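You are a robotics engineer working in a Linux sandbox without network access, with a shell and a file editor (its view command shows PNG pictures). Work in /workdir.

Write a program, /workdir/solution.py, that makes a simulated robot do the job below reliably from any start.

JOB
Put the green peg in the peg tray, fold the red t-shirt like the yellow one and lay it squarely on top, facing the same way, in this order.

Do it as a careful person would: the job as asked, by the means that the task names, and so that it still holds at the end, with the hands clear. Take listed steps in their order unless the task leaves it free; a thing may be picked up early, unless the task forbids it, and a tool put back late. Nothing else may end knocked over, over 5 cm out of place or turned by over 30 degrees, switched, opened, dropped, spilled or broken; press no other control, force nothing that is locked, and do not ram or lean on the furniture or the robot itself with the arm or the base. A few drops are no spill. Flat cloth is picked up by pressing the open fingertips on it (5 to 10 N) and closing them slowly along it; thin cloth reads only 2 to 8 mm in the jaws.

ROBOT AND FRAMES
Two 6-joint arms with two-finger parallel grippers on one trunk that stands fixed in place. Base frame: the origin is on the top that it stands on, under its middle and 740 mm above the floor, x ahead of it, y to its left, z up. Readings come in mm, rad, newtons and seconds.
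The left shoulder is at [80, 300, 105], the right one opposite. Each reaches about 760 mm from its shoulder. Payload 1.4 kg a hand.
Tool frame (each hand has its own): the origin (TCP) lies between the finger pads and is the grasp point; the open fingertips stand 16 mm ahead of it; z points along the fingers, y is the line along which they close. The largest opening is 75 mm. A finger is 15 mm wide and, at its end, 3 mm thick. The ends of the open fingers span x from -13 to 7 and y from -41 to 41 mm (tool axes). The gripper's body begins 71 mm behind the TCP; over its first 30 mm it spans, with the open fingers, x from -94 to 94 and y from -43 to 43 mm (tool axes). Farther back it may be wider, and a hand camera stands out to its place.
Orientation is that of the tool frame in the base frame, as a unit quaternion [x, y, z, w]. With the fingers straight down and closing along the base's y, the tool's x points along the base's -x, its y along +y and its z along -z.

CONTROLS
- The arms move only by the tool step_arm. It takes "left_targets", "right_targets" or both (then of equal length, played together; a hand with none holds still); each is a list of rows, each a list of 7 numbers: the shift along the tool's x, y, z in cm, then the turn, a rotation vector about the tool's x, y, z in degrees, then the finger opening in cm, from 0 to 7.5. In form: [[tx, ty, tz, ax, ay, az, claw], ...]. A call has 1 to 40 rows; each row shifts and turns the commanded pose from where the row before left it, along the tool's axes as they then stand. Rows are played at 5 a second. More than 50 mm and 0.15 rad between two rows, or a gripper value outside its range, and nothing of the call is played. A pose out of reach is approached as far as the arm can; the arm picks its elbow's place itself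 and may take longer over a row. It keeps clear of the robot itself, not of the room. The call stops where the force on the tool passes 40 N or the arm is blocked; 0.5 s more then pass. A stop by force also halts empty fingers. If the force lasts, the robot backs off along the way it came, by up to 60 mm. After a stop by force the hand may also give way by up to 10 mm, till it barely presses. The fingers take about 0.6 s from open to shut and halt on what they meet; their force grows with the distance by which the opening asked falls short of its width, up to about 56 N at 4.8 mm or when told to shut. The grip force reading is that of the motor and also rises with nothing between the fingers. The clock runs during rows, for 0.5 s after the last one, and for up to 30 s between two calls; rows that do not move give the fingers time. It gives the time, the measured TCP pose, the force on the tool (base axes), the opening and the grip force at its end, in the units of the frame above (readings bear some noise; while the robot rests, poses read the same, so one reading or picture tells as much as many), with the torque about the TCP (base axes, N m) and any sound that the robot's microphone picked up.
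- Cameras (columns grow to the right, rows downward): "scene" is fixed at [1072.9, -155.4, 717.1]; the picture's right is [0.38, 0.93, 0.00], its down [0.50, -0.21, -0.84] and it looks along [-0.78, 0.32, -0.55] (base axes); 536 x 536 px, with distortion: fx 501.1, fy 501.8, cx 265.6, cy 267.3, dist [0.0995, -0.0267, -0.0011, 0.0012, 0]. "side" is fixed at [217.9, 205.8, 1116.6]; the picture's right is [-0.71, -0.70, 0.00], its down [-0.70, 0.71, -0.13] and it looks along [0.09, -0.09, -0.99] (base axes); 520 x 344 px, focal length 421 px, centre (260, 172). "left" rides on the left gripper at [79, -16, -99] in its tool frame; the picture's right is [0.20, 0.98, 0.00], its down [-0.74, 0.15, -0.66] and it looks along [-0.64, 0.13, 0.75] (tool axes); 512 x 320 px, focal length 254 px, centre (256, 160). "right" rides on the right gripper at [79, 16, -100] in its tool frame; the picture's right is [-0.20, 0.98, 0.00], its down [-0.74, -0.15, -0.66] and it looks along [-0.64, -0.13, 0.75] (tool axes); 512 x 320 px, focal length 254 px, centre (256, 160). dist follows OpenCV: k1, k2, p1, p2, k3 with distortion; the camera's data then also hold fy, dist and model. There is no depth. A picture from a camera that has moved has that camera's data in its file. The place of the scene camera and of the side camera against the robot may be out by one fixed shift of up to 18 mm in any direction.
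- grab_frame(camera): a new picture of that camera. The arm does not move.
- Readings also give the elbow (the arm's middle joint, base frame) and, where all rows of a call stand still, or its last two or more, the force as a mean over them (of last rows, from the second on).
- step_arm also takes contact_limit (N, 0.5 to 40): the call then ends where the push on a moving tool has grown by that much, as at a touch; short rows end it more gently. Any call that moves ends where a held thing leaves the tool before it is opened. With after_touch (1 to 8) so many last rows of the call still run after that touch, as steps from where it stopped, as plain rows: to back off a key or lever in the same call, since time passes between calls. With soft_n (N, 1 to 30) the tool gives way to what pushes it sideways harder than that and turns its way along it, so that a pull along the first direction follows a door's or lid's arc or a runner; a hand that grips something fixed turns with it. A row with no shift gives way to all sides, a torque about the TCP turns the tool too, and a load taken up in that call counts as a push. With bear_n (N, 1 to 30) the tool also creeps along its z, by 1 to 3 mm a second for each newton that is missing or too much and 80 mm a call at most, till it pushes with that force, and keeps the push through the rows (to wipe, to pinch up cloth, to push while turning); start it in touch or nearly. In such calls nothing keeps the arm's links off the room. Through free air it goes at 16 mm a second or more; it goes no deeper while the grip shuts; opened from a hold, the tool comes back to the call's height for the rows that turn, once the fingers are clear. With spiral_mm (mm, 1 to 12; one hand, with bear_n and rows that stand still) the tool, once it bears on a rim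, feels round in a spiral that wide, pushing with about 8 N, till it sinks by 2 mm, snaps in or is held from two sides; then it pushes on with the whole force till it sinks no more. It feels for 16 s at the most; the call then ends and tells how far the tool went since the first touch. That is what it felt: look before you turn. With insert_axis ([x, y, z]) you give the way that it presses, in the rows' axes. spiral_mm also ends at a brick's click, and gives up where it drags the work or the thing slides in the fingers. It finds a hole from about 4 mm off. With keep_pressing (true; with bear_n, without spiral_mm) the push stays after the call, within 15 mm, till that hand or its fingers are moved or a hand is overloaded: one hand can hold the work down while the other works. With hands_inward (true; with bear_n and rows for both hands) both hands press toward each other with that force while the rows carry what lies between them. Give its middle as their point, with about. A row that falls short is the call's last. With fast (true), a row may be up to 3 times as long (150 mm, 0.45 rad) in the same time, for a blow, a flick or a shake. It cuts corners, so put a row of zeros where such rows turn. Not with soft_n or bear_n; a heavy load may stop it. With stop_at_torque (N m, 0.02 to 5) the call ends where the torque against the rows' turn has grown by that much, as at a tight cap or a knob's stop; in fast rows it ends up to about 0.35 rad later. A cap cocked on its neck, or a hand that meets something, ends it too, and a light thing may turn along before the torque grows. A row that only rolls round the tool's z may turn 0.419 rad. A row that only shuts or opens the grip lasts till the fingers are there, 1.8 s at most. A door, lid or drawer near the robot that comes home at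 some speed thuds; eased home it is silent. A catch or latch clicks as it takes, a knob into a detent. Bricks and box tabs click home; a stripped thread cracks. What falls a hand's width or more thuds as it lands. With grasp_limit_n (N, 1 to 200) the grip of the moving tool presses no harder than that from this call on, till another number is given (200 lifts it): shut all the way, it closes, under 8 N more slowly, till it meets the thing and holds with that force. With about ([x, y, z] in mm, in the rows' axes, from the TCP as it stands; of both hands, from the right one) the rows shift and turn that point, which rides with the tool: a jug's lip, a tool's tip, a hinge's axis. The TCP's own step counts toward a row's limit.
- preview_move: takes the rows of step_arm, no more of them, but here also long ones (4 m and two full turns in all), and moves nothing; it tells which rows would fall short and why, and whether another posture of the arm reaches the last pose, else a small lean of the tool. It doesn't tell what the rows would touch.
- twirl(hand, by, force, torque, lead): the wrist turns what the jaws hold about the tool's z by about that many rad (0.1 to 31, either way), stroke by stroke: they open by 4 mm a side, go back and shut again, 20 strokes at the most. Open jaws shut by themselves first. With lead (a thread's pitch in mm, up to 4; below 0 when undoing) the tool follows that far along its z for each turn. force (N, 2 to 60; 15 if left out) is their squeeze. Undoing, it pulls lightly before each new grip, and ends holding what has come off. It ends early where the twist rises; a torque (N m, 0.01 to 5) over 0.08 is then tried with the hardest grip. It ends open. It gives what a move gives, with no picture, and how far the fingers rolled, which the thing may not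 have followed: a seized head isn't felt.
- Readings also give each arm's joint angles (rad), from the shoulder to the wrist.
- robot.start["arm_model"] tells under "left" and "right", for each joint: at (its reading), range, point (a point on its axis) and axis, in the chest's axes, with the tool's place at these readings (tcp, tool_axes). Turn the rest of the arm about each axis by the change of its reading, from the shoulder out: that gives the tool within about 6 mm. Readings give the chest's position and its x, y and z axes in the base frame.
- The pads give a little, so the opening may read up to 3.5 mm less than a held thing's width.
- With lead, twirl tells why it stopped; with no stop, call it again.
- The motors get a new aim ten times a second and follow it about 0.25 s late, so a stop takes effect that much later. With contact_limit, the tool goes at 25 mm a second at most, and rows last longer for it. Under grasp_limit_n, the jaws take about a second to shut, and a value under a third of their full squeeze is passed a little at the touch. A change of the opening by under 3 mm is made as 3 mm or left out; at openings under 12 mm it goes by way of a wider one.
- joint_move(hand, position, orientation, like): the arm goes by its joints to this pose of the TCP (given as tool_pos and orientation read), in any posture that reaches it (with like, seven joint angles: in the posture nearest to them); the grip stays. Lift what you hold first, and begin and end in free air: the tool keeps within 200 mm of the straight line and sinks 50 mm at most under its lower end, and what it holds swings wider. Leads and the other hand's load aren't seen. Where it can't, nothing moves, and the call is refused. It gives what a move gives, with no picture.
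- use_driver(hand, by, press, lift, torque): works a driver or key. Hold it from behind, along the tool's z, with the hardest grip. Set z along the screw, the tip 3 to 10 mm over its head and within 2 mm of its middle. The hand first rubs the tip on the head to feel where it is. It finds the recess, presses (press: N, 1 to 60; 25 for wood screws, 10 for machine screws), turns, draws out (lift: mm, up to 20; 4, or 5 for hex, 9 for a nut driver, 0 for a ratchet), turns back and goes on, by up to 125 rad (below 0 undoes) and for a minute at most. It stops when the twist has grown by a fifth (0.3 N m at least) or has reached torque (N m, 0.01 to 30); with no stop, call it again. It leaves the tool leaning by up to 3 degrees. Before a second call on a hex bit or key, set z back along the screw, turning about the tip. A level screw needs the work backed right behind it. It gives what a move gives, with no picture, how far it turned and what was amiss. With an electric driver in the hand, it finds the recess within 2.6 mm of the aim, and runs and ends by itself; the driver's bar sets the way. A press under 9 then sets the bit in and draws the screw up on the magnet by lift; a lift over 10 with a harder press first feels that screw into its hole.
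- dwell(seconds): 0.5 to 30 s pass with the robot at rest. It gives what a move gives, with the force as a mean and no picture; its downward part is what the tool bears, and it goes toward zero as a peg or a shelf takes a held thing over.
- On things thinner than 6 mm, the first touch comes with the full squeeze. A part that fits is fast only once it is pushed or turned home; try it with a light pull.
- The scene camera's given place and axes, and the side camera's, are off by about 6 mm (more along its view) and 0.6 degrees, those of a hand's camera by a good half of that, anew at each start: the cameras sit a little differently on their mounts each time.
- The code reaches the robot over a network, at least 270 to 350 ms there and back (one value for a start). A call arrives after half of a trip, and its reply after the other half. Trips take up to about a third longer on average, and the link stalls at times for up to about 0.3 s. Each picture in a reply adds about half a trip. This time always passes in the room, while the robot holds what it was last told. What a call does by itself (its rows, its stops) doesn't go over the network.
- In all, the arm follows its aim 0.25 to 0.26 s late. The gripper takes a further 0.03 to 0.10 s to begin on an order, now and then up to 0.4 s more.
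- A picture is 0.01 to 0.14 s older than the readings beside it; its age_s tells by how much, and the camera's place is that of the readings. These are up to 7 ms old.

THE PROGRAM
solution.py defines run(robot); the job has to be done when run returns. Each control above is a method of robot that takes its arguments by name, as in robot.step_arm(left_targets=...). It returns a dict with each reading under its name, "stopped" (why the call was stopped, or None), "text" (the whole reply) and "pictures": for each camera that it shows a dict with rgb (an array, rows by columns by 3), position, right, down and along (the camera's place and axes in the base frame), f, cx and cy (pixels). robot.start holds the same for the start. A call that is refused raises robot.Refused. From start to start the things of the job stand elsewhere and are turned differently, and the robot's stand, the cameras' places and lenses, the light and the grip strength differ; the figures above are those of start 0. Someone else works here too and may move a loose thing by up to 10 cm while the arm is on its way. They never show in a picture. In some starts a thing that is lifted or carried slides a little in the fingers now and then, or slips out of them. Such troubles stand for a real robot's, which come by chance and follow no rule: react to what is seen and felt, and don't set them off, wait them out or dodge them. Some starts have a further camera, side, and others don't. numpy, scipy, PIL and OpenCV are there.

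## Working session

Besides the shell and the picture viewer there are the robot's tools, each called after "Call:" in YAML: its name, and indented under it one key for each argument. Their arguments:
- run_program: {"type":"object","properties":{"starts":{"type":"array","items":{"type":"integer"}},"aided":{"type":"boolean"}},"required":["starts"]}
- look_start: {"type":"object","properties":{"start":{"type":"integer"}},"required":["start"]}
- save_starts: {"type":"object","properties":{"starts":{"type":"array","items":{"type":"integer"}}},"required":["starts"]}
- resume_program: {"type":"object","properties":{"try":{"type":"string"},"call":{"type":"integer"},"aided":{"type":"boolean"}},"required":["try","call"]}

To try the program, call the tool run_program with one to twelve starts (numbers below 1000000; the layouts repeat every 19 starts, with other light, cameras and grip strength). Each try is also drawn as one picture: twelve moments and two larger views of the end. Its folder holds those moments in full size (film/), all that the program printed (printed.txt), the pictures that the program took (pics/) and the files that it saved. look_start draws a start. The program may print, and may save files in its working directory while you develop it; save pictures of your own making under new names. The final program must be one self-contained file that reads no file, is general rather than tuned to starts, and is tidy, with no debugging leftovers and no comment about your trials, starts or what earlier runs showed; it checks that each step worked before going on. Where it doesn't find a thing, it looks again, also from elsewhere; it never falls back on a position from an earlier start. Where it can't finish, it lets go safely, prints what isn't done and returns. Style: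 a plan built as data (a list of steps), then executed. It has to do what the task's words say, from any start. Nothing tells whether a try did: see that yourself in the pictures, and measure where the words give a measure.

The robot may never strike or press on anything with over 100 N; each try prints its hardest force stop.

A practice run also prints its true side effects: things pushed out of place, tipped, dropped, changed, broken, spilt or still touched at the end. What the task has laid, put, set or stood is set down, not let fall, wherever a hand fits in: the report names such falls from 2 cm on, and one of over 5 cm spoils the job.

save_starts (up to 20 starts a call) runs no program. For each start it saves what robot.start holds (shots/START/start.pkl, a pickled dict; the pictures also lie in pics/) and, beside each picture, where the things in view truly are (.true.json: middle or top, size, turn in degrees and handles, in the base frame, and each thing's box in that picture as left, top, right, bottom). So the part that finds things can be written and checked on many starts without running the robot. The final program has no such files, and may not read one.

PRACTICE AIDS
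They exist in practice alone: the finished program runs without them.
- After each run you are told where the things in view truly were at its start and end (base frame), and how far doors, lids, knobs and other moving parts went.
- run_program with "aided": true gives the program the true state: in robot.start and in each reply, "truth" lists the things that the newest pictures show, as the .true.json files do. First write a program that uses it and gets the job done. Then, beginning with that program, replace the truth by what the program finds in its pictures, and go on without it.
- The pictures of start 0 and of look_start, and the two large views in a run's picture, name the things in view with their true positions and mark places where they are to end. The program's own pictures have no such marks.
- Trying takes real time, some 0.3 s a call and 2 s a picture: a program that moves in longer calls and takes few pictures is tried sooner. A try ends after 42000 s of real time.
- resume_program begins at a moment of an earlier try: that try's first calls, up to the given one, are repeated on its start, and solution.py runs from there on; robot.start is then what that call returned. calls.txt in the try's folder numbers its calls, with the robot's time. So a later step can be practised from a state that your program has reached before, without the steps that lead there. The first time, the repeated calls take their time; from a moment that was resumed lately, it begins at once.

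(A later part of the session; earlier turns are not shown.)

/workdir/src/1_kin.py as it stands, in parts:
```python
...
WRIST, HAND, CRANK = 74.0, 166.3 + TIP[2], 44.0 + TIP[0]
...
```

View /workdir/dev/o1.png

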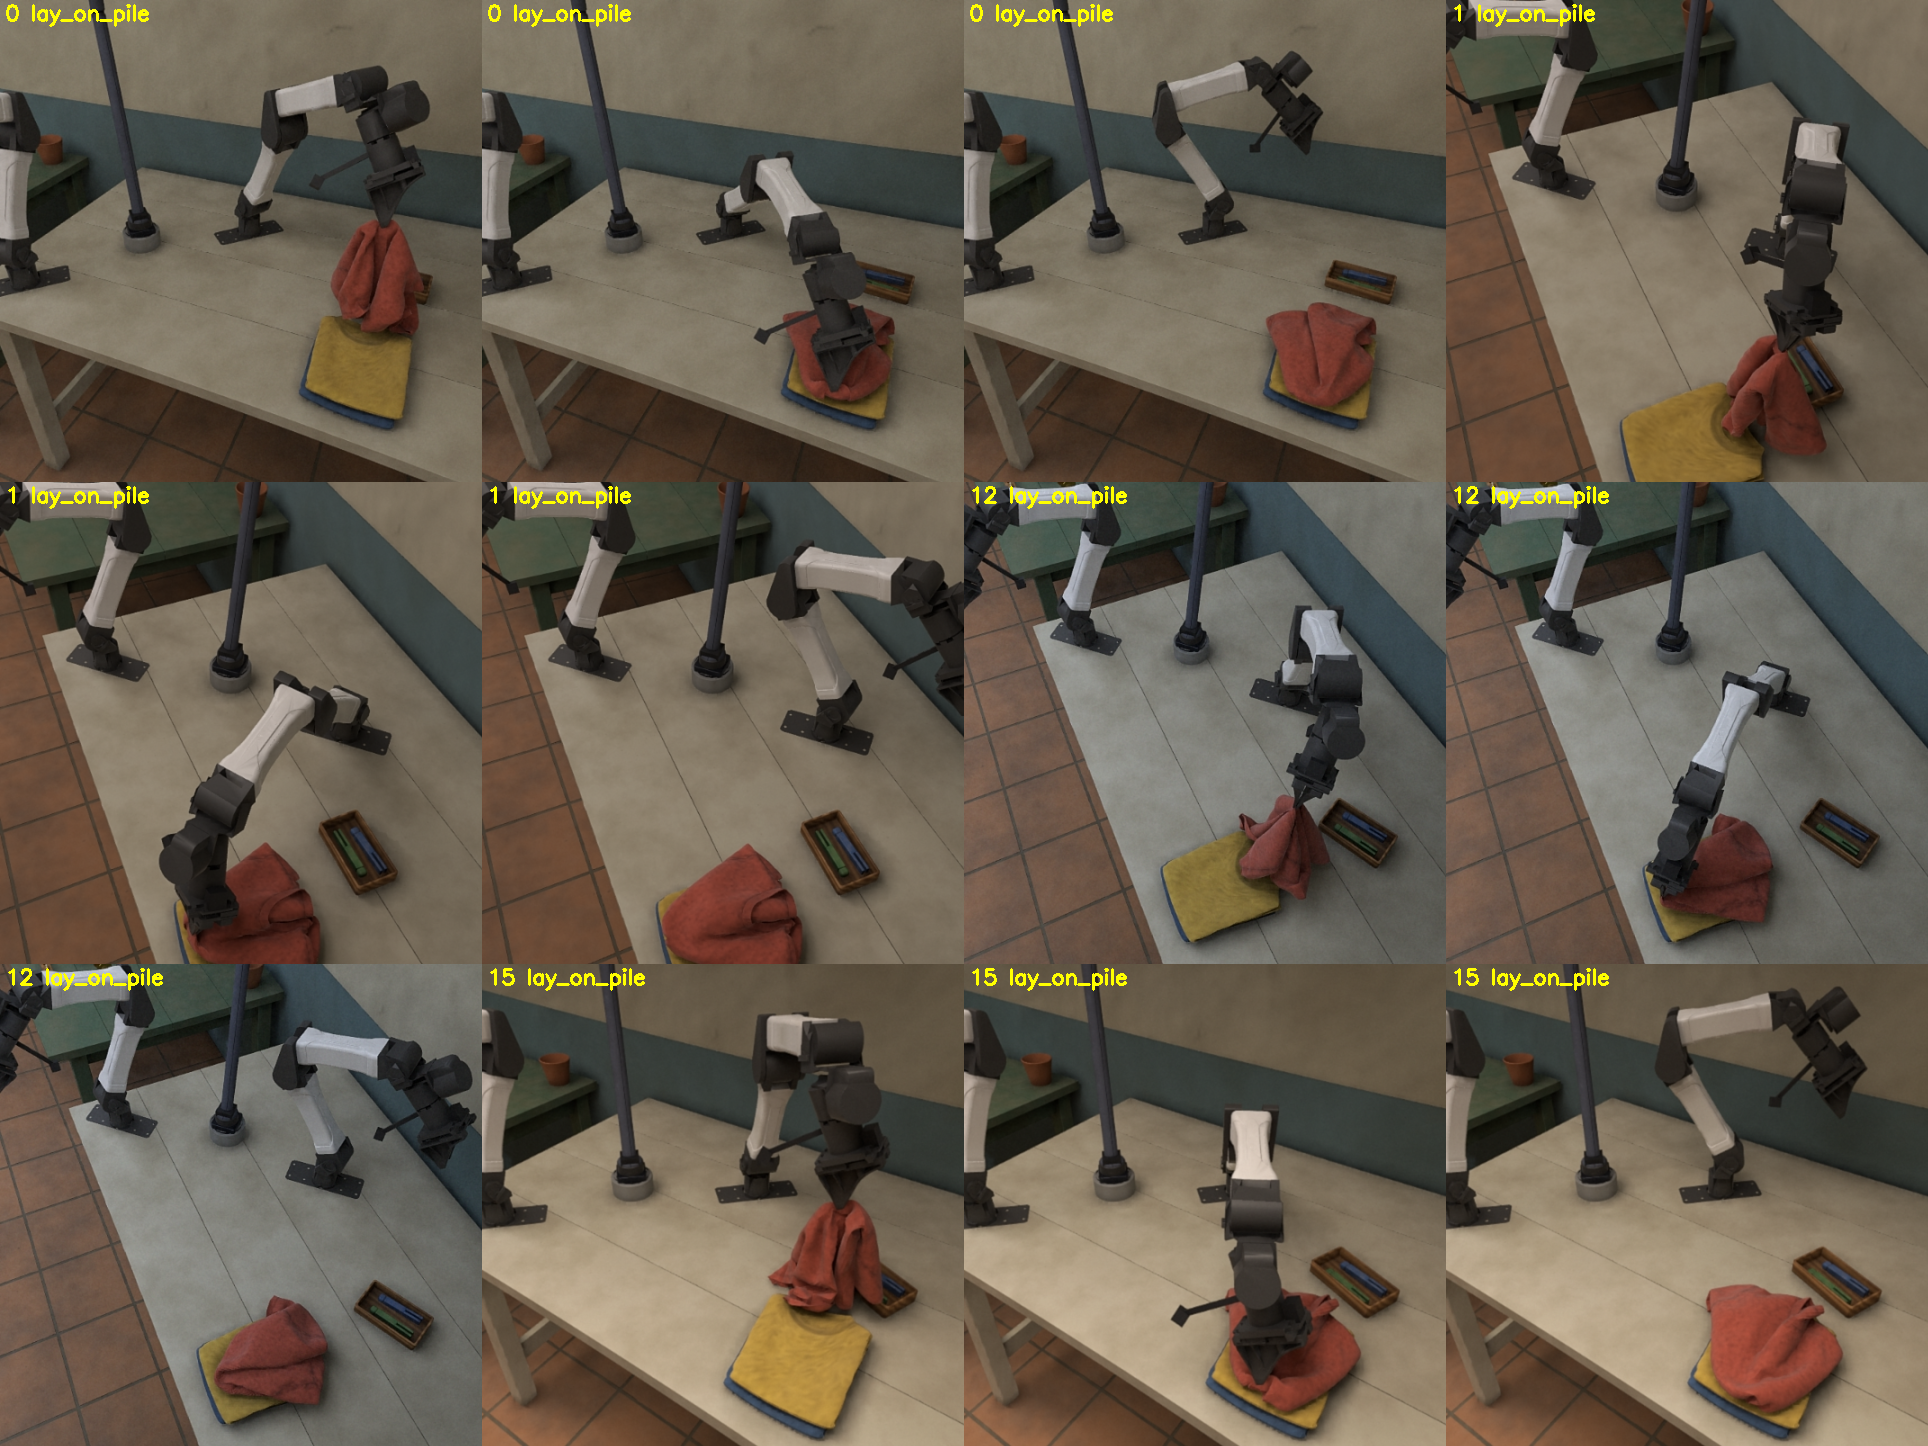

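View /workdir/dev/o2.png

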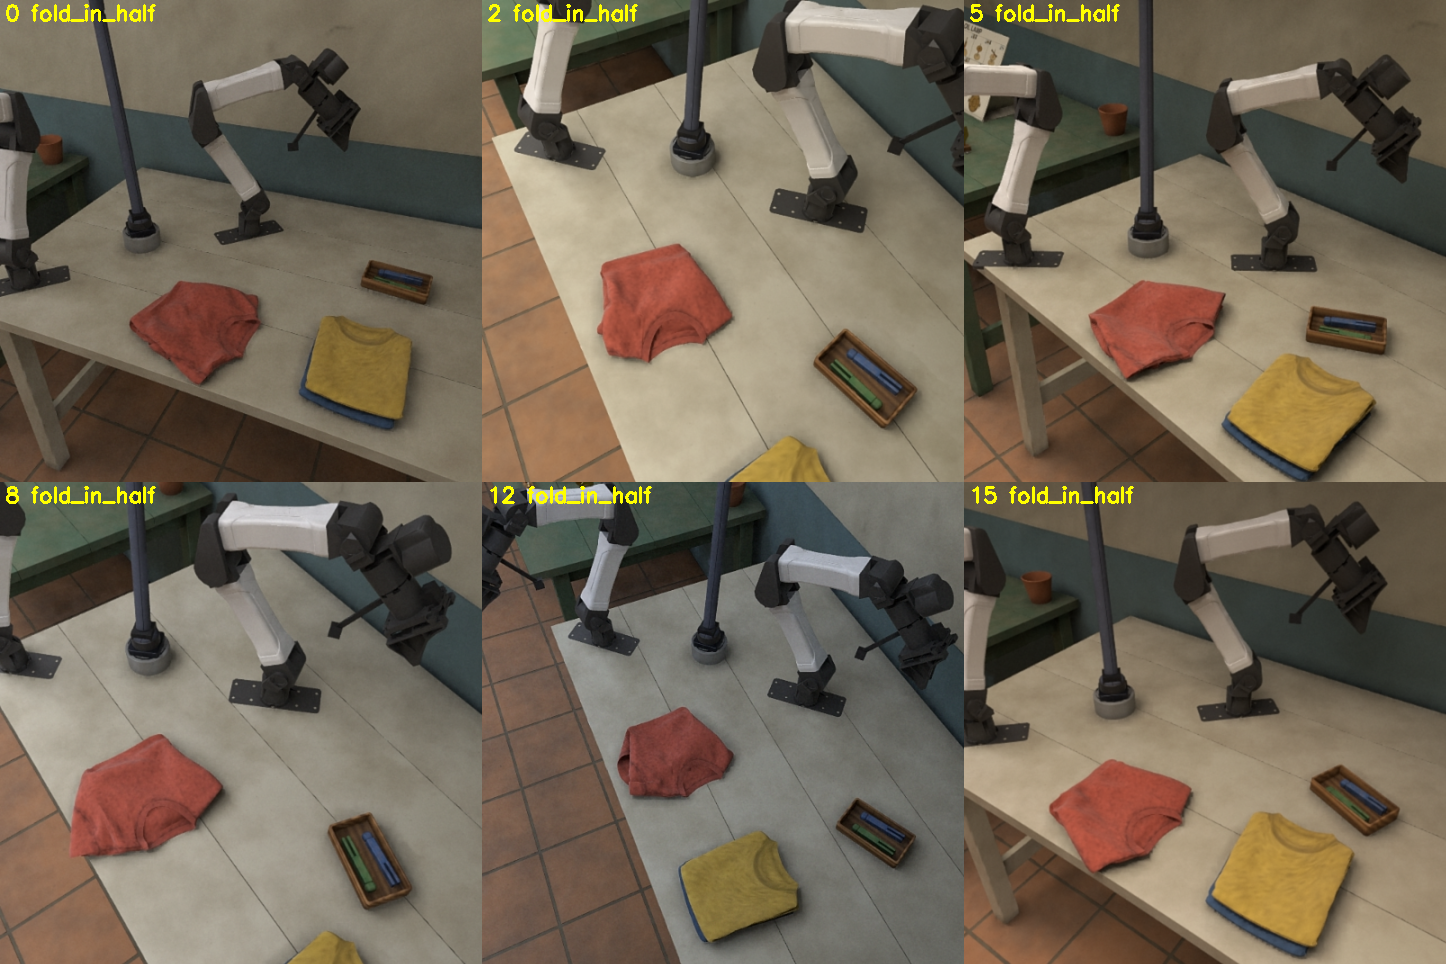

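```bash
cd /workdir
cp -r src dev/src_012; cat src/1_kin.py src/2_arms.py src/dbg.py
```

```text
"""Put the green peg in its tray, then fold the red t-shirt and lay it on the pile.

Lengths are in mm.  All places are in the table's frame: the base frame turned so that ALONG runs
along the table's front edge, toward the pile, and INWARD away from that edge.  A hand's place is
that of its fingertips.
"""
import math
import re
from collections import namedtuple

import cv2
import numpy as np
from scipy import ndimage
from scipy.spatial.transform import Rotation

# ---------------------------------------------------------------------------------- geometry

ALONG, INWARD, UP = np.eye(3)
FLAT = np.array([1.0, 1.0, 0.0])


def at(x, y, z=0.0):
    return np.array([x, y, z], float)


def length(vector):
    return float(np.linalg.norm(vector))


def unit(vector):
    return vector / max(length(vector), 1e-9)


def toward(angle):
    return at(math.cos(angle), math.sin(angle))


def bearing(vector):
    return math.atan2(vector[1], vector[0])


def left_of(vector):
    return at(-vector[1], vector[0])


def turned(angle):
    return np.column_stack([toward(angle), left_of(toward(angle)), UP])


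def wrapped(angle, period=2 * math.pi):
    return (angle + period / 2) % period - period / 2


# -------------------------------------------------------------------------------- kinematics

HANDS = ("left", "right")
MOUNT_ANGLE = math.pi / 4
TO_TABLE = turned(-MOUNT_ANGLE)
FOOT = {"left": TO_TABLE @ at(60, 300), "right": TO_TABLE @ at(60, -300)}
POLE = unit(TO_TABLE @ at(-0.28, 0, 1))
TIP = at(-3, 0, 16)
SHOULDER_OUT, SHOULDER_UP, UPPER_ARM, FOREARM, FOREARM_BEND = 20.0, 105.0, 264.0, 252.2, 0.2402
WRIST, HAND, CRANK = 74.0, 166.3 + TIP[2], 44.0 + TIP[0]
LOW = np.array([-2.5 - MOUNT_ANGLE, -1.53, 0.30, -1.535, -1.535, -2.059])
HIGH = np.array([2.5 - MOUNT_ANGLE, 2.05, 3.05, 1.535, 1.535, 2.059])
PARKED = {"left": np.array([0.55, -0.55, 1.9, 1.0, 0, 0]), "right": np.array([-1.45, -0.45, 1.8, 1.0, 0, 0])}

# Balls that cover a hand (tool axes) and, after them, the links behind it.
HAND_BALLS = np.array([[79, 0, -99], [30, 0, -120], [-44, 0, -105], [-70, 0, -88], [-20, 0, -45], [-44, 0, -166]]) - TIP
RADII = np.array([24, 18, 50, 40, 28, 45, 40, 48, 40, 42, 45, 55, 45.0])


def chain(hand, joints):
    """Fingertip places, tool axes and covering balls for rows of (pan, shoulder, elbow, pitch, yaw, roll)."""
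    pan, lift, bend, pitch, yaw, roll = np.atleast_2d(joints).T[:, :, None]
    out, side = np.cos(pan) * ALONG + np.sin(pan) * INWARD, np.cos(pan) * INWARD - np.sin(pan) * ALONG

    def ray(angle):
        return np.sin(angle) * out + np.cos(angle) * UP

    shoulder = FOOT[hand] + SHOULDER_UP * UP + SHOULDER_OUT * out
    elbow = shoulder + UPPER_ARM * ray(lift)
    wrist = elbow + FOREARM * ray(lift + bend - FOREARM_BEND)
    link, belly = ray(lift + bend + pitch), ray(lift + bend + pitch + math.pi / 2)
    knuckle = wrist + WRIST * link
    z, flank = np.cos(yaw) * link + np.sin(yaw) * side, np.cos(yaw) * side - np.sin(yaw) * link
    x, y = np.cos(roll) * belly + np.sin(roll) * flank, np.cos(roll) * flank - np.sin(roll) * belly
    tips, axes = knuckle + HAND * z + CRANK * x, np.stack([x, y, z], 2)
    links = [knuckle - 55 * belly, wrist, wrist - 35 * belly, (2 * wrist + elbow) / 3, (wrist + 2 * elbow) / 3,
             elbow, (elbow + shoulder) / 2]
    balls = np.concatenate([tips[:, None] + np.einsum("nij,kj->nki", axes, HAND_BALLS), np.stack(links, 1)], 1)
    return tips, axes, balls


def pose_of(hand, joints):
    tips, axes, _ = chain(hand, joints)
    return tips[0], axes[0]


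def reach_with(hand, tip, wrists):
    """Joints that bring the fingertips to tip with each row of (slope, yaw, roll), and the spans they need."""
    slope, yaw, roll = wrists.T
    ahead = WRIST + HAND * np.cos(yaw) - CRANK * np.sin(roll) * np.sin(yaw)
    aside = HAND * np.sin(yaw) + CRANK * np.sin(roll) * np.cos(yaw)
    offset = (tip - FOOT[hand]) * FLAT
    swing = np.arcsin(np.clip(aside / max(length(offset), 1.0), -0.99, 0.99))
    out = length(offset) * np.cos(swing) - SHOULDER_OUT - ahead * np.sin(slope) - CRANK * np.cos(roll) * np.cos(slope)
    up = tip[2] - SHOULDER_UP - ahead * np.cos(slope) + CRANK * np.cos(roll) * np.sin(slope)
    span = np.hypot(out, up)
    cosine = np.clip((span ** 2 - UPPER_ARM ** 2 - FOREARM ** 2) / (2 * UPPER_ARM * FOREARM), -0.999, 0.9999)
    bend = np.arccos(cosine) + FOREARM_BEND
    lift = np.arctan2(out, up) - np.arctan2(FOREARM * np.sqrt(1 - cosine ** 2), UPPER_ARM + FOREARM * cosine)
    return np.stack([bearing(offset) - swing, lift, bend, slope - lift - bend, yaw, roll], 1), span


def joints_for(hand, tip, axes):
    x, _, z = axes.T
    out = unit((tip - HAND * z - CRANK * x - FOOT[hand]) * FLAT)
    slope = wrapped(math.atan2(z @ out, z[2]) - 2.5) + 2.5
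    belly = math.cos(slope) * out - math.sin(slope) * UP
    yaw = math.asin(np.clip(z @ left_of(out), -1, 1))
    roll = math.atan2(x @ np.cross(z, belly), x @ belly)
    return reach_with(hand, tip, np.array([[slope, yaw, roll]]))[0][0]


# A hand's goal: where its fingertips go, and wishes (line in the tool, its direction, weight) for its attitude.
Goal = namedtuple("Goal", "tip wishes")
CLOSING, FINGERS = np.eye(3)[1:]


def gripping(tip, closing, pointing=-UP):
    """The goal with the fingers pointing that way and both fingertips level on the line of closing."""
    return Goal(tip, [(CLOSING, closing, at(4, 4, 30)), (FINGERS, unit(pointing), 2.0)])


def strain(hand, goal, wrists, boxes):
    """How far each candidate wrist misses the wishes, the joint ranges and the room it needs; and its balls."""
    joints, span = reach_with(hand, goal.tip, wrists)
    _, axes, balls = chain(hand, joints)
    near = balls[:, :9]
    terms = [weight * (axes @ line - direction) for line, direction, weight in goal.wishes]
    terms.append(0.6 * np.maximum(0, span - 498)[:, None])
    terms.append(60 * np.maximum(0, np.maximum(LOW + 0.1 - joints, joints - HIGH + 0.1)))
    girth = np.interp(balls[:, :, 2], (130, 190), (78, 62))
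    overlaps = [RADII + 5 - balls[:, :, 2], RADII + girth - np.linalg.norm(np.cross(balls, POLE), axis=2)]
    for other, foot in FOOT.items():
        count, room = (6, 80) if other == hand else (9, 70)
        overlaps.append(RADII[:count] + room - np.linalg.norm((balls[:, :count] - foot) * FLAT, axis=2))
    for box in boxes:
        outside = np.abs((near - box.centre * FLAT) @ turned(box.angle)) - at(*np.divide(box.size, 2), box.centre[2])
        overlaps.append(RADII[:9] + 5 - np.linalg.norm(np.maximum(0, outside), axis=2))
    return np.concatenate(terms + [0.3 * np.maximum(0, overlap) for overlap in overlaps], 1), balls


def solve(goals, start, boxes, idle=None, keep=0.25):
    """The posture near start that best meets the hands' goals, and its remaining strain."""
    first = np.concatenate([[start[hand][1:4].sum(), *start[hand][4:]] for hand in goals])
    count = len(first)
    resting = [chain(hand, joints)[2] for hand, joints in (idle or {}).items()]

    def residuals(wrists):
        terms, bodies = [keep * (wrists - first)], list(resting)
        for index, (hand, goal) in enumerate(goals.items()):
            term, balls = strain(hand, goal, wrists[:, 3 * index:3 * index + 3], boxes)
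            terms.append(term)
            bodies.append(balls)
        if len(bodies) == 2:
            gaps = np.linalg.norm(bodies[0][:, :, None] - bodies[1][:, None], axis=3) - RADII[:, None] - RADII
            terms.append(0.15 * np.maximum(0, 35 - gaps).reshape(len(wrists), -1))
        return np.concatenate(terms, 1)

    wrists, probes = first, np.vstack([np.zeros(count), 1e-5 * np.eye(count)])
    for _ in range(30):
        rows = residuals(wrists + probes)
        slopes = (rows[1:] - rows[0]) / 1e-5
        step = -np.linalg.solve(slopes @ slopes.T + 0.3 * np.eye(count), slopes @ rows[0])
        trials = wrists + np.outer([0, 1, 0.5, 0.25, 0.1, 0.03], step * min(1, 0.5 / (np.abs(step).max() + 1e-9)))
        costs = (residuals(trials) ** 2).sum(1)
        wrists = trials[costs.argmin()]
        if costs.min() > costs[0] - 1e-3:
            break
    posture = {hand: reach_with(hand, goal.tip, wrists[None, 3 * index:3 * index + 3])[0][0]
               for index, (hand, goal) in enumerate(goals.items())}
    return posture, float((residuals(wrists[None])[0, count:] ** 2).sum())


def solve_afresh(hand, goal, boxes):
    """One arm's best joints for a goal, from whichever way round the wrist gets there."""
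    slope = 2.9 - max(0.0, goal.tip[2] - 100) / 250
    seeds = reach_with(hand, goal.tip, np.array([[slope, 0, roll] for roll in (-1.4, 0, 1.4)]))[0]
    return min((solve({hand: goal}, {hand: seed}, boxes, keep=0.02) for seed in seeds), key=lambda found: found[1])


# ------------------------------------------------------------------------------------ motion

FRICTION = np.radians([0.45, 0.8, 0.9, 2.2, 2.0, 1.3])
SAG = np.radians([0, 0.3, -0.2, 0.6, 0, 0])
STIFFNESS = 1000.0 * np.array([80, 80, 80, 10, 10, 10])
FULL_STEP, FULL_TURN, MOST_ROWS = 46.0, 0.14, 40
CLEAR_HEIGHT, HOLDING = 115.0, 0.7

# A stretch of motion: postures to pass, the finger opening at its end, and the longest step of a row.
Leg = namedtuple("Leg", "postures opening step rows", defaults=(FULL_STEP, 1))


class Setback(Exception):
    """A step did not go as planned; the scene has to be looked at again."""


def pressing(posture, force):
    """The aim at which the soft joints make the fingertips bear straight down with force."""
    aims = {}
    for hand, joints in posture.items():
        heights = chain(hand, joints + np.vstack([np.zeros(6), 1e-4 * np.eye(6)]))[0][:, 2]
        aims[hand] = joints - force * (heights[1:] - heights[0]) / 1e-4 / STIFFNESS
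    return aims


def paced(aims, leg):
    """Poses along the joint aims, for each hand, spaced evenly and no farther apart than the leg allows."""
    knots = np.arange(len(aims))
    fine = np.linspace(0, knots[-1], 16 * knots[-1] + 1)

    def between(hand, places):
        joints = np.array([aim[hand] for aim in aims])
        return chain(hand, np.stack([np.interp(places, knots, column) for column in joints.T], 1))[:2]

    effort = np.full(len(fine) - 1, 1e-6)
    for hand in aims[0]:
        tips, axes = between(hand, fine)
        turns = np.arccos(np.clip((np.einsum("nij,nij->n", axes[1:], axes[:-1]) - 1) / 2, -1, 1))
        shifts = np.linalg.norm(np.diff(tips, axis=0), axis=1)
        effort = np.maximum(effort, np.maximum(shifts / leg.step, turns / (FULL_TURN * max(1, leg.step / FULL_STEP))))
    total = np.concatenate([[0], np.cumsum(effort)])
    marks = np.linspace(0, total[-1], max(math.ceil(total[-1]), leg.rows) + 1)[1:]
    return {hand: list(zip(*between(hand, np.interp(marks, total, fine)))) for hand in aims[0]}


def rejoining(pose, step):
    """Two steps that lead from a pose to one of a path."""
    turn = Rotation.from_matrix(pose[1].T @ step[1]).as_rotvec()
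    return [(pose[0] + part * (step[0] - pose[0]), pose[1] @ Rotation.from_rotvec(part * turn).as_matrix(), step[2])
            for part in (1 / 3, 2 / 3)]


class Arms:
    """Plans and plays the arms' moves, aiming each joint ahead by what its friction holds back."""

    def __init__(self, robot):
        self.robot, self.reading, self.boxes = robot, robot.start, []
        self.aim = {hand: self.pose(hand) for hand in HANDS}
        self.claw = {hand: min(75.0, self.opening(hand)) for hand in HANDS}
        self.lead = {hand: np.array([FRICTION - SAG, -FRICTION - SAG]) for hand in HANDS}

    def pose(self, hand):
        axes = TO_TABLE @ Rotation.from_quat(self.reading[hand + "_orientation"]).as_matrix()
        return TO_TABLE @ self.reading[hand + "_tool_pos"] + axes @ TIP, axes

    def opening(self, hand):
        return self.reading[hand + "_opening"]

    def posture(self, hands=HANDS):
        return {hand: joints_for(hand, *self.pose(hand)) for hand in hands}

    def through(self, posture, stations, idle=None):
        """The postures that meet each station's goals in turn, from posture on, and their mean strain."""
        if idle is None:
            idle = self.posture([hand for hand in HANDS if hand not in posture])
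        postures, total = [], 0.0
        for goals in stations:
            posture, cost = solve(goals, posture, self.boxes, idle)
            postures.append(posture)
            total += cost
        return postures, total / len(stations)

    def shifted(self, posture, shift):
        """The posture with the fingertips moved by shift (one for all, or one a hand) in the same attitude."""
        goals = {}
        for hand, joints in posture.items():
            tip, axes = pose_of(hand, joints)
            goals[hand] = Goal(tip + (shift[hand] if isinstance(shift, dict) else shift),
                               [(CLOSING, axes[:, 1], at(8, 8, 30)), (FINGERS, axes[:, 2], 4.0)])
        return self.through(posture, [goals])[0][0]

    def raised(self, posture, height=CLEAR_HEIGHT):
        return self.shifted(posture, {hand: UP * max(0.0, height - pose_of(hand, joints)[0][2])
                                      for hand, joints in posture.items()})

    def travel(self, posture, opening):
        """Go to posture from above, over everything on the table."""
        way = [self.raised(self.posture(posture)), self.raised(posture), self.shifted(posture, 12 * UP)]
        self.move([Leg(way[:1], None), Leg(way[1:], opening), Leg([posture], opening, 12)], learn=True)

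    def park(self):
        if any(np.abs(joints - PARKED[hand]).max() > 0.15 for hand, joints in self.posture().items()):
            self.move([Leg([self.raised(self.posture()), PARKED], None)])

    def move(self, legs, learn=False, **options):
        """Play the legs; with learn, note how far the joints trail their aims at the end."""
        hands = list(legs[0].postures[0])
        posture = self.posture(hands)
        aims = [{hand: joints_for(hand, *self.aim[hand]) for hand in hands}]
        lead = {hand: aims[0][hand] - posture[hand] for hand in hands}
        run_up = {hand: np.zeros(6) for hand in hands}
        claw, paths = dict(self.claw), {hand: [] for hand in hands}
        for leg in legs:
            aims = aims[-1:]
            for following in leg.postures:
                for hand in hands:
                    change = following[hand] - posture[hand]
                    run_up[hand] = change + np.where(change * run_up[hand] >= 0, run_up[hand], 0)
                    lead[hand] = np.select([change > 0.002, change < -0.002], self.lead[hand], lead[hand])
                posture = following
                aims.append({hand: np.clip(posture[hand] + lead[hand], LOW + 0.01, HIGH - 0.01) for hand in hands})
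            for hand, poses in paced(aims, leg).items():
                openings = np.linspace(claw[hand], claw[hand] if leg.opening is None else leg.opening, len(poses) + 1)
                paths[hand] += [(*pose, opening) for pose, opening in zip(poses, openings[1:])]
                claw[hand] = openings[-1]
        self.play(paths, fast=any(leg.step > FULL_STEP for leg in legs), **options)
        for hand, joints in self.posture(hands if learn else []).items():
            for known, moved in zip(self.lead[hand], (run_up[hand] > 0.03, run_up[hand] < -0.03)):
                known[moved] += 0.6 * np.clip(aims[-1][hand] - joints - known, -FRICTION, FRICTION)[moved]

    def rows(self, hand, path):
        rows = []
        for tip, axes, opening in path:
            last_tip, last_axes = self.aim[hand]
            shift = last_axes.T @ (tip - axes @ TIP - last_tip) + TIP
            turn = Rotation.from_matrix(last_axes.T @ axes).as_rotvec(degrees=True)
            rows.append([*(shift / 10).tolist(), *turn.tolist(), float(opening) / 10])
            self.aim[hand], self.claw[hand] = (tip, axes), opening
        return rows

    def play(self, paths, **options):
        """Play each hand's poses; a thing that only shifts in the fingers does not end them."""
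        while any(paths.values()):
            rows = {hand + "_targets": self.rows(hand, path[:MOST_ROWS]) for hand, path in paths.items()}
            self.reading = self.robot.step_arm(**rows, **options)
            stopped, done = self.reading["stopped"], MOST_ROWS
            if stopped or "out of reach" in self.reading["text"]:
                self.aim.update({hand: self.pose(hand) for hand in paths})
                shifted = re.search(r"row (\d+).*left the tool", stopped or "")
                if not shifted or min(map(self.opening, paths)) < HOLDING:
                    raise Setback(stopped or "a pose was out of reach")
                done = int(shifted[1]) - 1
            paths = {hand: path[done:] for hand, path in paths.items()}
            if stopped:
                paths = {hand: rejoining(self.aim[hand], path[0]) + path for hand, path in paths.items()}


# ======================= development only =======================
import builtins, time, traceback, pickle
np.set_printoptions(precision=1, suppress=True, linewidth=200)
def log(*a):
    with open('log.txt', 'a') as f: builtins.print(*a, file=f)
PEGS=[(252,-82),(206,-194),(263,-172),(315,-24),(235,-58),(181,-95),(191,-144),(225,153),(117,15),(317,-69),(196,-209),(171,18),(165,81),(273,-64),(156,-32),(247,-120),(233,-151),(59,-107),(191,6)]
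DBG = dict(tag='', t0=time.time(), truth={}, n=0)
def layout(robot):
    p = [t for t in robot.start['truth'] if t['name'] == 'green peg'][0]['centre']
    return int(np.argmin([math.hypot(p[0] - a, p[1] - b) for a, b in PEGS]))
def wrap(cls, name, after=None, before=None):
    inner = getattr(cls, name)
    def outer(self, *a, **k):
        if before: before(self, *a, **k)
        r = None
        try:
            r = inner(self, *a, **k); return r
        finally:
            if after: after(self, r, *a, **k)
    setattr(cls, name, outer)
def after_play(s, r, paths, **k):
    r = s.reading; DBG['n'] += 1
    extra = [l[:200] for l in r['text'].split('\n') if l and not l.startswith(('left_', 'right_', 'chest', 'clock', 'left joints', 'right joints'))]
    log(f"[{r['clock']:.1f}s real {time.time()-DBG['t0']:.0f}] {DBG['tag']} rows {len(next(iter(paths.values())))}", (r['stopped'] or '')[:150], extra or '')
def after_move(s, r, legs, **k):
    for h, q in legs[-1].postures[-1].items():
        p, R = s.pose(h); p1, R1 = pose_of(h, q)
        log('    ', h, 'at', p, 'err', p - p1, 'jerr', np.degrees(joints_for(h, p, R) - q), 'tilt', round(math.degrees(math.acos(min(1, -R[2, 2])))), 'open', s.opening(h), 'F', np.array(s.reading[h + '_wrist_force']))
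wrap(Arms, 'play', after_play); wrap(Arms, 'move', after_move)
def tt(p): return (TO_TABLE @ p).round().astype(int).tolist()
def grab(self, camera):
    shift = self.offset * (camera == "side")
    r = self.robot.grab_frame(camera=camera); DBG['n'] += 1
    for t in r.get('truth', []):
        if 'centre' in t: DBG['truth'][t['name']] = t
    t = DBG['truth'].get('red t-shirt')
    if t and camera == 'side':
        log('   truth', [tt(p) for p in t['own_corners']], 'neck', tt(t['neck']), 'open', t['lies_open'], 'top', t['top_z'], {k: v for k, v in t.items() if k not in ('name', 'centre', 'corners', 'own_corners', 'neck', 'lies_open', 'top_z', 'box')} or '')
    with open('snaps.txt', 'a') as f: builtins.print(repr((DBG['tag'], (camera,), DBG['truth'])), file=f)
    with open('states.pkl', 'ab') as f: pickle.dump((DBG['tag'], camera, DBG['n'], {k: v for k, v in self.arms.reading.items() if k != 'pictures'}, shift, self.whites, self.edge), f)
    view = View(camera, r['pictures'][camera], self.arms, self.whites[camera], shift); self.whites[camera] = view.white
    return view
if 'Bench' in globals():
    Bench.grab = grab
    wrap(Bench, 'miss', lambda s, r, hand, point, *a: log('   miss', hand, point, '->', r))
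    wrap(Bench, 'find_box', lambda s, r, c, *a: log('   box', c, r))
    wrap(Bench, 'find_again', lambda s, r, v, c, box, *a: log('   again', c, r and (r.centre - box.centre, round(math.degrees(r.angle - box.angle)))))
    wrap(Bench, 'look', lambda s, r: s.grab('scene') if DBG['tag'] in DBG.get('scene', ()) else None)
    wrap(Bench, 'take', before=lambda s, pinches, *a, **k: log('   pinch', {h: (p.point, round(math.degrees(bearing(p.closing)))) for h, p in pinches.items()}))
def drive(robot, plan, job=None):
    job = job or Job(robot)
    for step in plan:
        DBG['tag'] = step.__name__
        for attempt in range(3):
            log('==', step.__name__, attempt, 'call', DBG['n'])
            try:
                step(job); break
            except Setback as e:
                log('   SETBACK', e)
                try: job.let_go(); job.look()
                except Setback as e2: log('   SETBACK in let_go', e2); return job
                if 'slipped' in str(e) or 'left the tool' in str(e): return job
            except Exception:
                log(traceback.format_exc()); return job
        else: return job
    return job
def after_through(s, r, posture, stations, idle=None):
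    if idle is not None: return
    for q, st in zip(r[0], stations):
        for h in q:
            e = length(pose_of(h, q[h])[0] - st[h].tip)
            if e > 2: log('   SHORT', DBG['tag'], h, st[h].tip, round(e))
    ws = [(q['left'], st['left'].wishes[3]) for q, st in zip(r[0], stations) if 'left' in st and len(st['left'].wishes) > 3]
    if ws: log('   hinge off/tilt', [(round(math.degrees(math.acos(min(1, pose_of('left', q)[1] @ w[0] @ w[1])))), round(math.degrees(math.acos(-pose_of('left', q)[1][2, 2])))) for q, w in ws])
def after_stance(s, r, pinches, *a):
    for h, q in r[0].items():
        R = pose_of(h, q)[1]; tilt = math.degrees(math.acos(min(1, -R[2, 2]))); off = math.degrees(math.acos(min(1, R[:, 1] @ r[1][h].closing))); slant = math.degrees(math.asin(R[2, 1]))
        if tilt > 30 or off > 10 or abs(slant) > 2: log('   STANCE', DBG['tag'], h, pinches[h].point, 'tilt', round(tilt), 'off', round(off), 'slant', round(slant, 1))
wrap(Arms, 'through', after_through); wrap(Bench, 'stance', after_stance)
```

```bash
cd /workdir; cat src/3_see.py; cat dev/fake2.py; cat dev/last.py dev/rep.py
```

```text
# ------------------------------------------------------------------------------------ vision

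CELL, GRID_CORNER, GRID_SHAPE = 2.0, at(-230, -500), (390, 620)

# Colours as (least hue, greatest hue, least saturation), measured against the bare table.
HUES = {"red": (-35, 25, 0.27), "brown": (22, 62, 0.17), "yellow": (58, 100, 0.21), "green": (100, 178, 0.13),
        "blue": (190, 280, 0.17)}
TRAY_COLOURS = ("brown", "blue", "green")

# A rectangular thing: the middle of its top, the bearing of its length, and (length, width).
Box = namedtuple("Box", "centre angle size")


def cell_of(point):
    return np.round((point - GRID_CORNER)[..., :2] / CELL).astype(int)


def place_of(cells):
    return GRID_CORNER + CELL * np.asarray(cells, float) @ np.eye(2, 3)


GRID = place_of(np.dstack(np.indices(GRID_SHAPE)[::-1]))


def window(field, point, half):
    """The part of a map that lies within half cells of point; zero beyond the map."""
    column, row = cell_of(point)
    return cv2.warpAffine(field, np.float32([[1, 0, half - column], [0, 1, half - row]]), (2 * half + 1,) * 2)


class View:
    """A picture, with what is needed to lay it out as a map of the table."""

    def __init__(self, camera, picture, arms, white=np.array([0.06, 0.16, 5.0]), shift=0.0):
        self.picture = picture
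        self.position = TO_TABLE @ picture["position"] + shift
        self.axes = TO_TABLE @ np.column_stack([picture[name] for name in ("right", "down", "along")])
        logs = np.log(cv2.GaussianBlur(np.float32(picture["rgb"]), (0, 0), 0.7) + 4)
        self.tones = np.dstack([logs[..., 0] - logs[..., 1], logs[..., 1] - logs[..., 2], logs.mean(2)])
        self.clear = self.unhidden(camera, arms)
        self.white = self.table_tone(white)

    def pixels(self, points):
        x, y, depth = np.moveaxis((points - self.position) @ self.axes, -1, 0)
        x, y = x / np.maximum(depth, 1), y / np.maximum(depth, 1)
        if "dist" in self.picture:
            k1, k2, p1, p2, k3 = self.picture["dist"]
            square = np.minimum(x * x + y * y, 1.5)
            gain = 1 + square * (k1 + square * (k2 + square * k3))
            x, y = (x * gain + 2 * p1 * x * y + p2 * (square + 2 * x * x),
                    y * gain + 2 * p2 * x * y + p1 * (square + 2 * y * y))
        focal = self.picture["f"]
        pixels = np.stack([self.picture["cx"] + focal * x, self.picture["cy"] + self.picture.get("fy", focal) * y], -1)
        return np.where(depth[..., None] > 1, np.clip(pixels - 0.5, -5000, 5000), -5000).astype(np.float32)

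    def unhidden(self, camera, arms):
        """Which pixels the robot itself does not cover."""
        clear = np.ones(self.tones.shape[:2], np.uint8)
        balls = [(height * POLE, 45 if height < 40 else 16) for height in range(20, 900, 20)]
        for hand, joints in arms.posture().items():
            tip, axes = arms.pose(hand)
            if hand == camera:
                gap = arms.opening(hand) / 2
                solids = [[(x, side * y, z) for z, xs, ys in ((3, (-13, 13), (gap - 3, gap + 7)),
                                                              (-40, (-20, 22), (gap - 3, gap + 22)),
                                                              (-75, (-20, 22), (gap - 3, gap + 27)))
                           for x in xs for y in ys] for side in (-1, 1)]
                solids.append([(x, y, z) for x in (-60, 14) for y in (-52, 52) for z in (-70, -95)])
                for solid in solids:
                    cv2.fillConvexPoly(clear, cv2.convexHull(np.int32(self.pixels(tip + solid @ axes.T))), 0)
            else:
                balls += list(zip(chain(hand, joints)[2][0], RADII))
                balls += [(tip + axes @ at(0, side * arms.opening(hand) / 2, -20), 20) for side in (-1, 1)]
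            balls += [(FOOT[hand] + height * UP, 55) for height in (30, 100, 170)]
        rows, columns = np.indices(clear.shape)[:, 1::3, 1::3]
        rays = np.dstack([columns - self.picture["cx"], rows - self.picture["cy"], np.full(rows.shape, self.picture["f"])])
        rays = rays @ self.axes.T / np.linalg.norm(rays, axis=2, keepdims=True)
        centres, radii = (np.array(column) for column in zip(*balls))
        tangents = np.sqrt(np.maximum(1, ((centres - self.position) ** 2).sum(1) - (radii + 12) ** 2))
        free = np.uint8((rays @ (centres - self.position).T < tangents).all(2))
        return clear * cv2.resize(free, clear.shape[::-1], interpolation=cv2.INTER_NEAREST)

    def sample(self, height):
        """The tones on the level plane at height, and where they are known."""
        pixels = self.pixels(GRID + height * UP)
        return cv2.remap(self.tones, pixels, None, cv2.INTER_LINEAR), cv2.remap(self.clear, pixels, None, cv2.INTER_NEAREST)

    def table_tone(self, usual):
        """The tone of the bare table, or the usual one where too little of it shows."""
        tones, known = self.sample(0)
        pale = tones[(known > 0) & (np.abs(tones[..., 0]) < 0.25) & (np.abs(tones[..., 1] - 0.12) < 0.32)
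                     & (np.abs(GRID[..., 1] + 80) < 250)]
        return np.median(pale[pale[:, 2] >= np.median(pale[:, 2])], 0) if len(pale) > 400 else usual

    def map(self, colours, height):
        """Evidence for the colours on the plane at height: 1 where seen, -1 where not, 0 where unknown."""
        tones, known = self.sample(height)
        a, b, _ = np.moveaxis(tones - self.white, -1, 0)
        hue, saturation = (np.degrees(np.arctan2(b, a)) + 60) % 360 - 60, np.hypot(a, b)
        strength = np.max([saturation / least * ((hue > low) & (hue < high))
                           for low, high, least in map(HUES.get, colours)], 0)
        return np.float32(np.clip(4 * (strength - 1), -1, 1) * known)

    def front_edge(self):
        """How far inward the table's front edge lies: where the bare top ends."""
        tones, known = self.sample(0)
        a, b, light = np.moveaxis(tones - self.white, -1, 0)
        bare = known * np.where((np.hypot(a, b) < 0.1) & (light > -0.45), 1.0, -1.0)
        rise = np.cumsum(bare[:, np.abs(GRID[0, :, 0] - 300) < 450].sum(1))
        sharpness = rise[20:] - 2 * rise[10:-10] + rise[:-20]
        return GRID[10 + sharpness[:GRID_SHAPE[0] // 3].argmax(), 0, 1] + CELL / 2


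def agreement(field, pattern, slack):
    """The shift of pattern, from the middle of field, at which both agree best, and how well (-1 to 1)."""
    overlap = cv2.matchTemplate(np.abs(field), np.abs(pattern), cv2.TM_CCORR)
    scores = cv2.matchTemplate(field, pattern, cv2.TM_CCORR) / (overlap + 0.05 * np.abs(pattern).sum() + 1e-6)
    shifts = CELL * (np.dstack(np.indices(scores.shape)[::-1]) - len(scores) // 2)
    best = np.unravel_index((scores - 0.02 * (shifts ** 2).sum(2) / slack ** 2).argmax(), scores.shape)
    return at(*shifts[best]), float(scores[best])


def fit_shape(field, corners, centre, angles, reach, slack=60.0, margin=12.0):
    """Where near centre, and at which of the angles, a polygon best matches a map; and how well."""
    half = int((np.linalg.norm(corners, axis=1).max() + margin) / CELL) + 2
    part, best = window(field, centre, half + int(reach / CELL)), None
    for angle in angles:
        inside = np.zeros((2 * half + 1,) * 2, np.uint8)
        cv2.fillPoly(inside, [np.int32(16 * (corners @ turned(angle)[:2, :2].T / CELL + half))], 1, shift=4)
        depth = ndimage.distance_transform_edt(inside) * CELL
        around = ndimage.distance_transform_edt(1 - inside) * CELL <= margin
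        pattern = np.where(inside, np.where(depth <= margin, 1.0, 0.15), -1.0 * around)
        shift, score = agreement(part, np.float32(pattern), slack)
        if best is None or score > best[2]:
            best = (place_of(cell_of(centre)) + shift + centre[2] * UP, angle, score)
    return best


def corners_of(size):
    return np.array([[1, 1], [-1, 1], [-1, -1], [1, -1]]) * np.divide(size, 2)


def blobs(field, least_area):
    """The outlines of the patches in a map, largest first; hidden cells count as the nearest known ones."""
    gap, nearest = ndimage.distance_transform_edt(field == 0, return_indices=True)
    mask = np.uint8((field[tuple(nearest)] > 0) & (gap < 25))
    mask = cv2.morphologyEx(cv2.morphologyEx(mask, cv2.MORPH_CLOSE, np.ones((3, 3))), cv2.MORPH_OPEN, np.ones((3, 3)))
    contours = sorted(cv2.findContours(mask, cv2.RETR_EXTERNAL, cv2.CHAIN_APPROX_NONE)[0], key=cv2.contourArea, reverse=True)
    return [evenly(place_of(contour[:, 0])) for contour in contours if cv2.contourArea(contour) * CELL ** 2 >= least_area]


def evenly(outline):
    """The closed outline, smoothed, with one point to a millimetre; it runs clockwise."""
    outline = ndimage.uniform_filter1d(outline, 3, axis=0, mode="wrap")
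    arcs = np.concatenate([[0], np.cumsum(np.linalg.norm(outline - np.roll(outline, -1, 0), axis=1))])
    return np.column_stack([np.interp(np.arange(arcs[-1]), arcs[:-1], column, period=arcs[-1]) for column in outline.T])


def stretch(outline, point, start, end):
    """The part of an outline from start to end millimetres on from point, which count clockwise."""
    nearest = np.linalg.norm(outline - point, axis=1).argmin()
    return outline[(nearest + np.arange(start, end, np.sign(end - start))) % len(outline)]


def line_through(points):
    """A point on the line that most of the points lie on, and its direction from the first to the last."""
    dx, dy, x, y = cv2.fitLine(np.float32(points[:, :2]), cv2.DIST_L1, 0, 0.01, 0.01).ravel()
    return at(x, y), at(dx, dy) * np.sign(at(dx, dy) @ (points[-1] - points[0]) or 1)


def crossing(outline, point, direction):
    """Where the line from point in a direction last leaves an outline."""
    aside = np.abs((outline - point) @ left_of(direction))
    return point + direction * ((outline[aside < aside.min() + 3] - point) @ direction).max()


def box_round(outline, height=0.0):
    centre, size, degrees = cv2.minAreaRect(np.float32(outline[:, :2]))
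    angle = math.radians(degrees) + (math.pi / 2 if size[1] > size[0] else 0)
    return Box(at(*centre, height), wrapped(angle, math.pi), (max(size), min(size)))


def farthest(outline, direction):
    """The end of an outline in a direction."""
    extent = outline @ unit(direction)
    ends = outline[extent > extent.max() - 3]
    return ends[np.linalg.norm(ends - outline[extent.argmax()], axis=1) < 25].mean(0)


def inward_at(outline, point, radius=45):
    """The direction from a point on an outline into the shape."""
    near = stretch(outline, point, -radius, radius)
    return unit(6 * left_of(unit(near[0] - near[-1])) + near.mean(0) - point)
"""dry run: kinematic stand-in with drawn maps. python3 dev/fake2.py [-v] starts"""
import sys,pickle,json,glob,os,numpy as np,importlib.util,time,math,cv2
from scipy.spatial.transform import Rotation as Rot
sys.path.insert(0,'/workdir/dev')
from col import truth
def loadsol():
    spec=importlib.util.spec_from_file_location('sol','/workdir/solution.py'); S=importlib.util.module_from_spec(spec); spec.loader.exec_module(S); return S
HALF=[(0,15),(60,-5),(148,35),(243,115),(190,198),(148,178),(148,413)]
def shirt(stage,job):
    if stage=='put_peg': return None
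    e=job.edge
    def st(pts,o,deg):
        up=S.toward(math.radians(deg)); return [S.at(*o)-t*up+s*S.left_of(up) for s,t in pts]
    other=[(-s,t) for s,t in HALF[::-1]]; inner=[(0,15),(60,-5),(93,10),(84,413)]; o2=(min(job.room-70,455)+35,0)
    d=np.clip(job.room-280,200,230)-215; b=np.clip(job.room-400,100,140); deg=-15 if e>-350 else -8
    hb=S.at(b-15,e+335)+413*S.toward(math.radians(deg))-148*S.left_of(S.toward(math.radians(deg)))
    return {'bare_side':[(65+d,-100),(370+d,-28),(372+d,-80),(345+d,-92),(470+d,-280),(300+d,-420),(150+d,-420),(80+d,-280),(0+d,-280)],
      'fold_sides':st([(225,140),(190,198),(148,178),(148,413)]+other[:-1],hb[:2],deg) if job.arms.opening('left')>10 else st(inner+other,(o2[0]-5,e+322),4.6),
      'fold_in_half':st(inner+[(-s,t) for s,t in inner[::-1]],(o2[0],e+150),4.6),'lay_on_pile':st([(0,15),(60,-5),(93,10),(88,219),(-88,219),(-93,10),(-60,-5)],(o2[0]-100,e+142),4.6)}.get(stage)
class Fake:
    class Refused(Exception): pass
    def __init__(s,n):
        s.start=pickle.load(open(f'/workdir/shots/{n}/start.pkl','rb')); s.T=truth(n)
        s.start['truth']=list(s.T.values()); s.r=dict(s.start); s.r['text']=''; s.warn={}
    def say(s,*a):
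        key=(S.DBG['tag'],a[0],a[1])
        if key not in s.warn: s.warn[key]=1; S.log('WARN',S.DBG['tag'],*a)
    def step_arm(s,**k):
        r=dict(s.r); P={}
        for h in S.HANDS:
            if h+'_targets' in k:
                p=np.array(r[h+'_tool_pos']);R=Rot.from_quat(r[h+'_orientation']).as_matrix(); rows=k[h+'_targets']; assert 0<len(rows)<=40; P[h]=[]
                for row in rows:
                    m=3 if k.get('fast') else 1
                    assert np.linalg.norm(row[:3])<=5*m and np.radians(np.linalg.norm(row[3:6]))<=0.15*m and 0<=row[6]<=7.5,row
                    p=p+R@np.array(row[:3])*10; R=R@Rot.from_rotvec(np.radians(row[3:6])).as_matrix()
                    A=S.TO_TABLE@R; tip=S.TO_TABLE@p+A@S.TIP; q=S.joints_for(h,tip,A); P[h].append(q); t,_,b=S.chain(h,q); b=b[0]
                    if min((q-S.LOW).min(),(S.HIGH-q).min())<0.012 or S.length(t[0]-tip)>1: s.say('LIMIT',h,tip,np.degrees(q))
                    c=(np.linalg.norm(np.cross(b,S.POLE),axis=1)-S.RADII).min()
                    if c<52: s.say('POLE',h,tip,round(c))
                    if S.length((tip-S.FOOT[h])[:2])<195 and tip[2]<200: s.say('OWN',h,tip)
                r[h+'_tool_pos']=p.tolist(); r[h+'_orientation']=Rot.from_matrix(R).as_quat().tolist(); r[h+'_opening']=max(16 if S.DBG['tag']=='put_peg' else 3,row[6]*10)
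        for h in S.HANDS:
            if h not in P:
                A=S.TO_TABLE@Rot.from_quat(r[h+'_orientation']).as_matrix(); P[h]=[S.joints_for(h,S.TO_TABLE@r[h+'_tool_pos']+A@S.TIP,A)]*len(rows)
        a,b=(S.chain(h,np.array(P[h]))[2] for h in S.HANDS); G=np.linalg.norm(a[:,:,None]-b[:,None],axis=3)-S.RADII[:,None]-S.RADII; c=G.min(); i=np.unravel_index(G.argmin(),G.shape)
        if c<24: s.say('CLOSE',S.DBG['n'],round(c),'row,ballL,ballR',[int(x) for x in i],'of',len(rows),[S.chain(h,P[h][i[0]])[0][0] for h in S.HANDS])
        r['clock']+=0.85+0.2*len(rows); s.r=r; return r
    def grab_frame(s,camera): return s.start
    def dwell(s,seconds): return s.r
def patch(f):
    def draw(pts):
        m=np.full(S.GRID_SHAPE,-1,np.float32); cv2.fillPoly(m,[S.cell_of(np.array([S.at(*p[:2]) for p in pts]))],1); return m
    def rect(n):
        t=f.T[n]; return S.TO_TABLE@t['centre']+S.corners_of(t['size'][:2])@S.turned(math.radians(t['yaw']-45))[:,:2].T
    def mp(job,colours,height,views=None):
        c=colours[0]
        if c=='red':
            pts=shirt(S.DBG['tag'],job)
            if pts is None:
                t=f.T['red t-shirt']; oc=np.array(t['own_corners']); A=S.unit((S.TO_TABLE@(oc[3]-oc[2]))*S.FLAT)
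                pts=[S.TO_TABLE@t['centre']+a*A+b*S.left_of(A) for a,b in [(-154,35),(-90,-60),(-20,-110),(50,-50),(117,0),(112,30),(0,90),(-100,75)]]
        else: pts=rect({'green':'green peg','brown':'peg tray','yellow':'folded yellow t-shirt'}[c])
        return np.where(S.GRID[...,1]<job.edge,np.float32(-1),draw(pts))
    S.Bench.map=mp
    S.View.front_edge=lambda v: -332. if (S.TO_TABLE@f.T['folded yellow t-shirt']['centre'])[1]>-190 else -382.
if __name__=='__main__':
    os.makedirs('/tmp/fk',exist_ok=True); os.chdir('/tmp/fk')
    for n in [int(a) for a in sys.argv[1:] if a.isdigit()]:
        for x in glob.glob('*'): os.remove(x)
        S=loadsol(); t=time.time(); f=Fake(n); patch(f); S.run(f); print('start',n,'cpu',round(time.time()-t,1),'clock',round(f.r['clock'],1))
        print(''.join(l[:200].rstrip()+'\n' for l in open('log.txt') if '-v' in sys.argv or not l.startswith(('     ','   truth','   box','   again','   miss','   pinch','[','==','VAR'))),end='')
"""python3 dev/last.py RUN tag,tag starts [kw]: last side map of each tag, one row a start"""
import sys,glob,cv2,numpy as np
sys.path.insert(0,'/workdir/dev')
from show import *
run,tags=sys.argv[1:3]; rest=sys.argv[3:]; only=[a for a in rest if a.isdigit()]; kw=dict(res=2.0,u0=-40,u1=580,v0=-420,v1=80); kw.update((a.split('=')[0],float(a.split('=')[1])) for a in rest if '=' in a); cols=int(kw.pop('cols',0)); ims=[]; tags=tags.split(',')
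for d in sorted(glob.glob(f'/workdir/runs/{run}_start*'),key=lambda d:int(d.split('start')[1].split('_')[0])):
    s=d.split('start')[1]
    if only and s not in only: continue
    sn=snaps(d)
    for tag in tags:
        hit=[x for x in sn if x[0]==tag and 'side' in x[1]]
        if hit:
            im,px=uvmap(load(hit[-1][1]['side']),**kw); t=hit[-1][2].get('red t-shirt')
            if t:
                for k,p in enumerate(t['own_corners']+[t['neck']]): cv2.putText(im,'0123n'[k],tuple(np.add(px(p@U,p@V),(-4,4)).tolist()),0,0.4,(0,255,0),1)
            cv2.putText(im,s+' '+tag,(5,15),0,0.5,(0,255,255),1); ims.append(im)
        elif len(tags)>1 and ims: ims.append(np.zeros_like(ims[-1]))
cv2.imwrite('/workdir/dev/o.png',mont(ims,cols or (len(tags) if len(tags)>2 else 4)))
"""rebuild the Views of a run: states(run,start) -> [(tag,cam,n,reading,picture,shift,whites,edge,truth)]"""
import sys,pickle,glob,numpy as np,cv2,math
sys.path.insert(0,'/workdir/dev')
from vt import S,R,paint
from show import snaps,load
from mont import mont
def states(run,s):
    d=f'/workdir/runs/{run}_start{s}'; out=[]; f=open(d+'/states.pkl','rb')
    for tag,got,truth in snaps(d):
        try: t,cam,n,reading,shift,whites,edge=pickle.load(f)[:7]
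        except EOFError: break
        out.append(dict(tag=t,cam=cam,n=n,reading=reading,pic=load(got[cam]),shift=shift,whites=whites,edge=edge,truth=truth,file=got[cam]))
    return out
def view(x,own=False): return S.View(x['cam'],x['pic'],S.Arms(R(x['reading'])),x['whites'][x['cam']],x['shift'])
```

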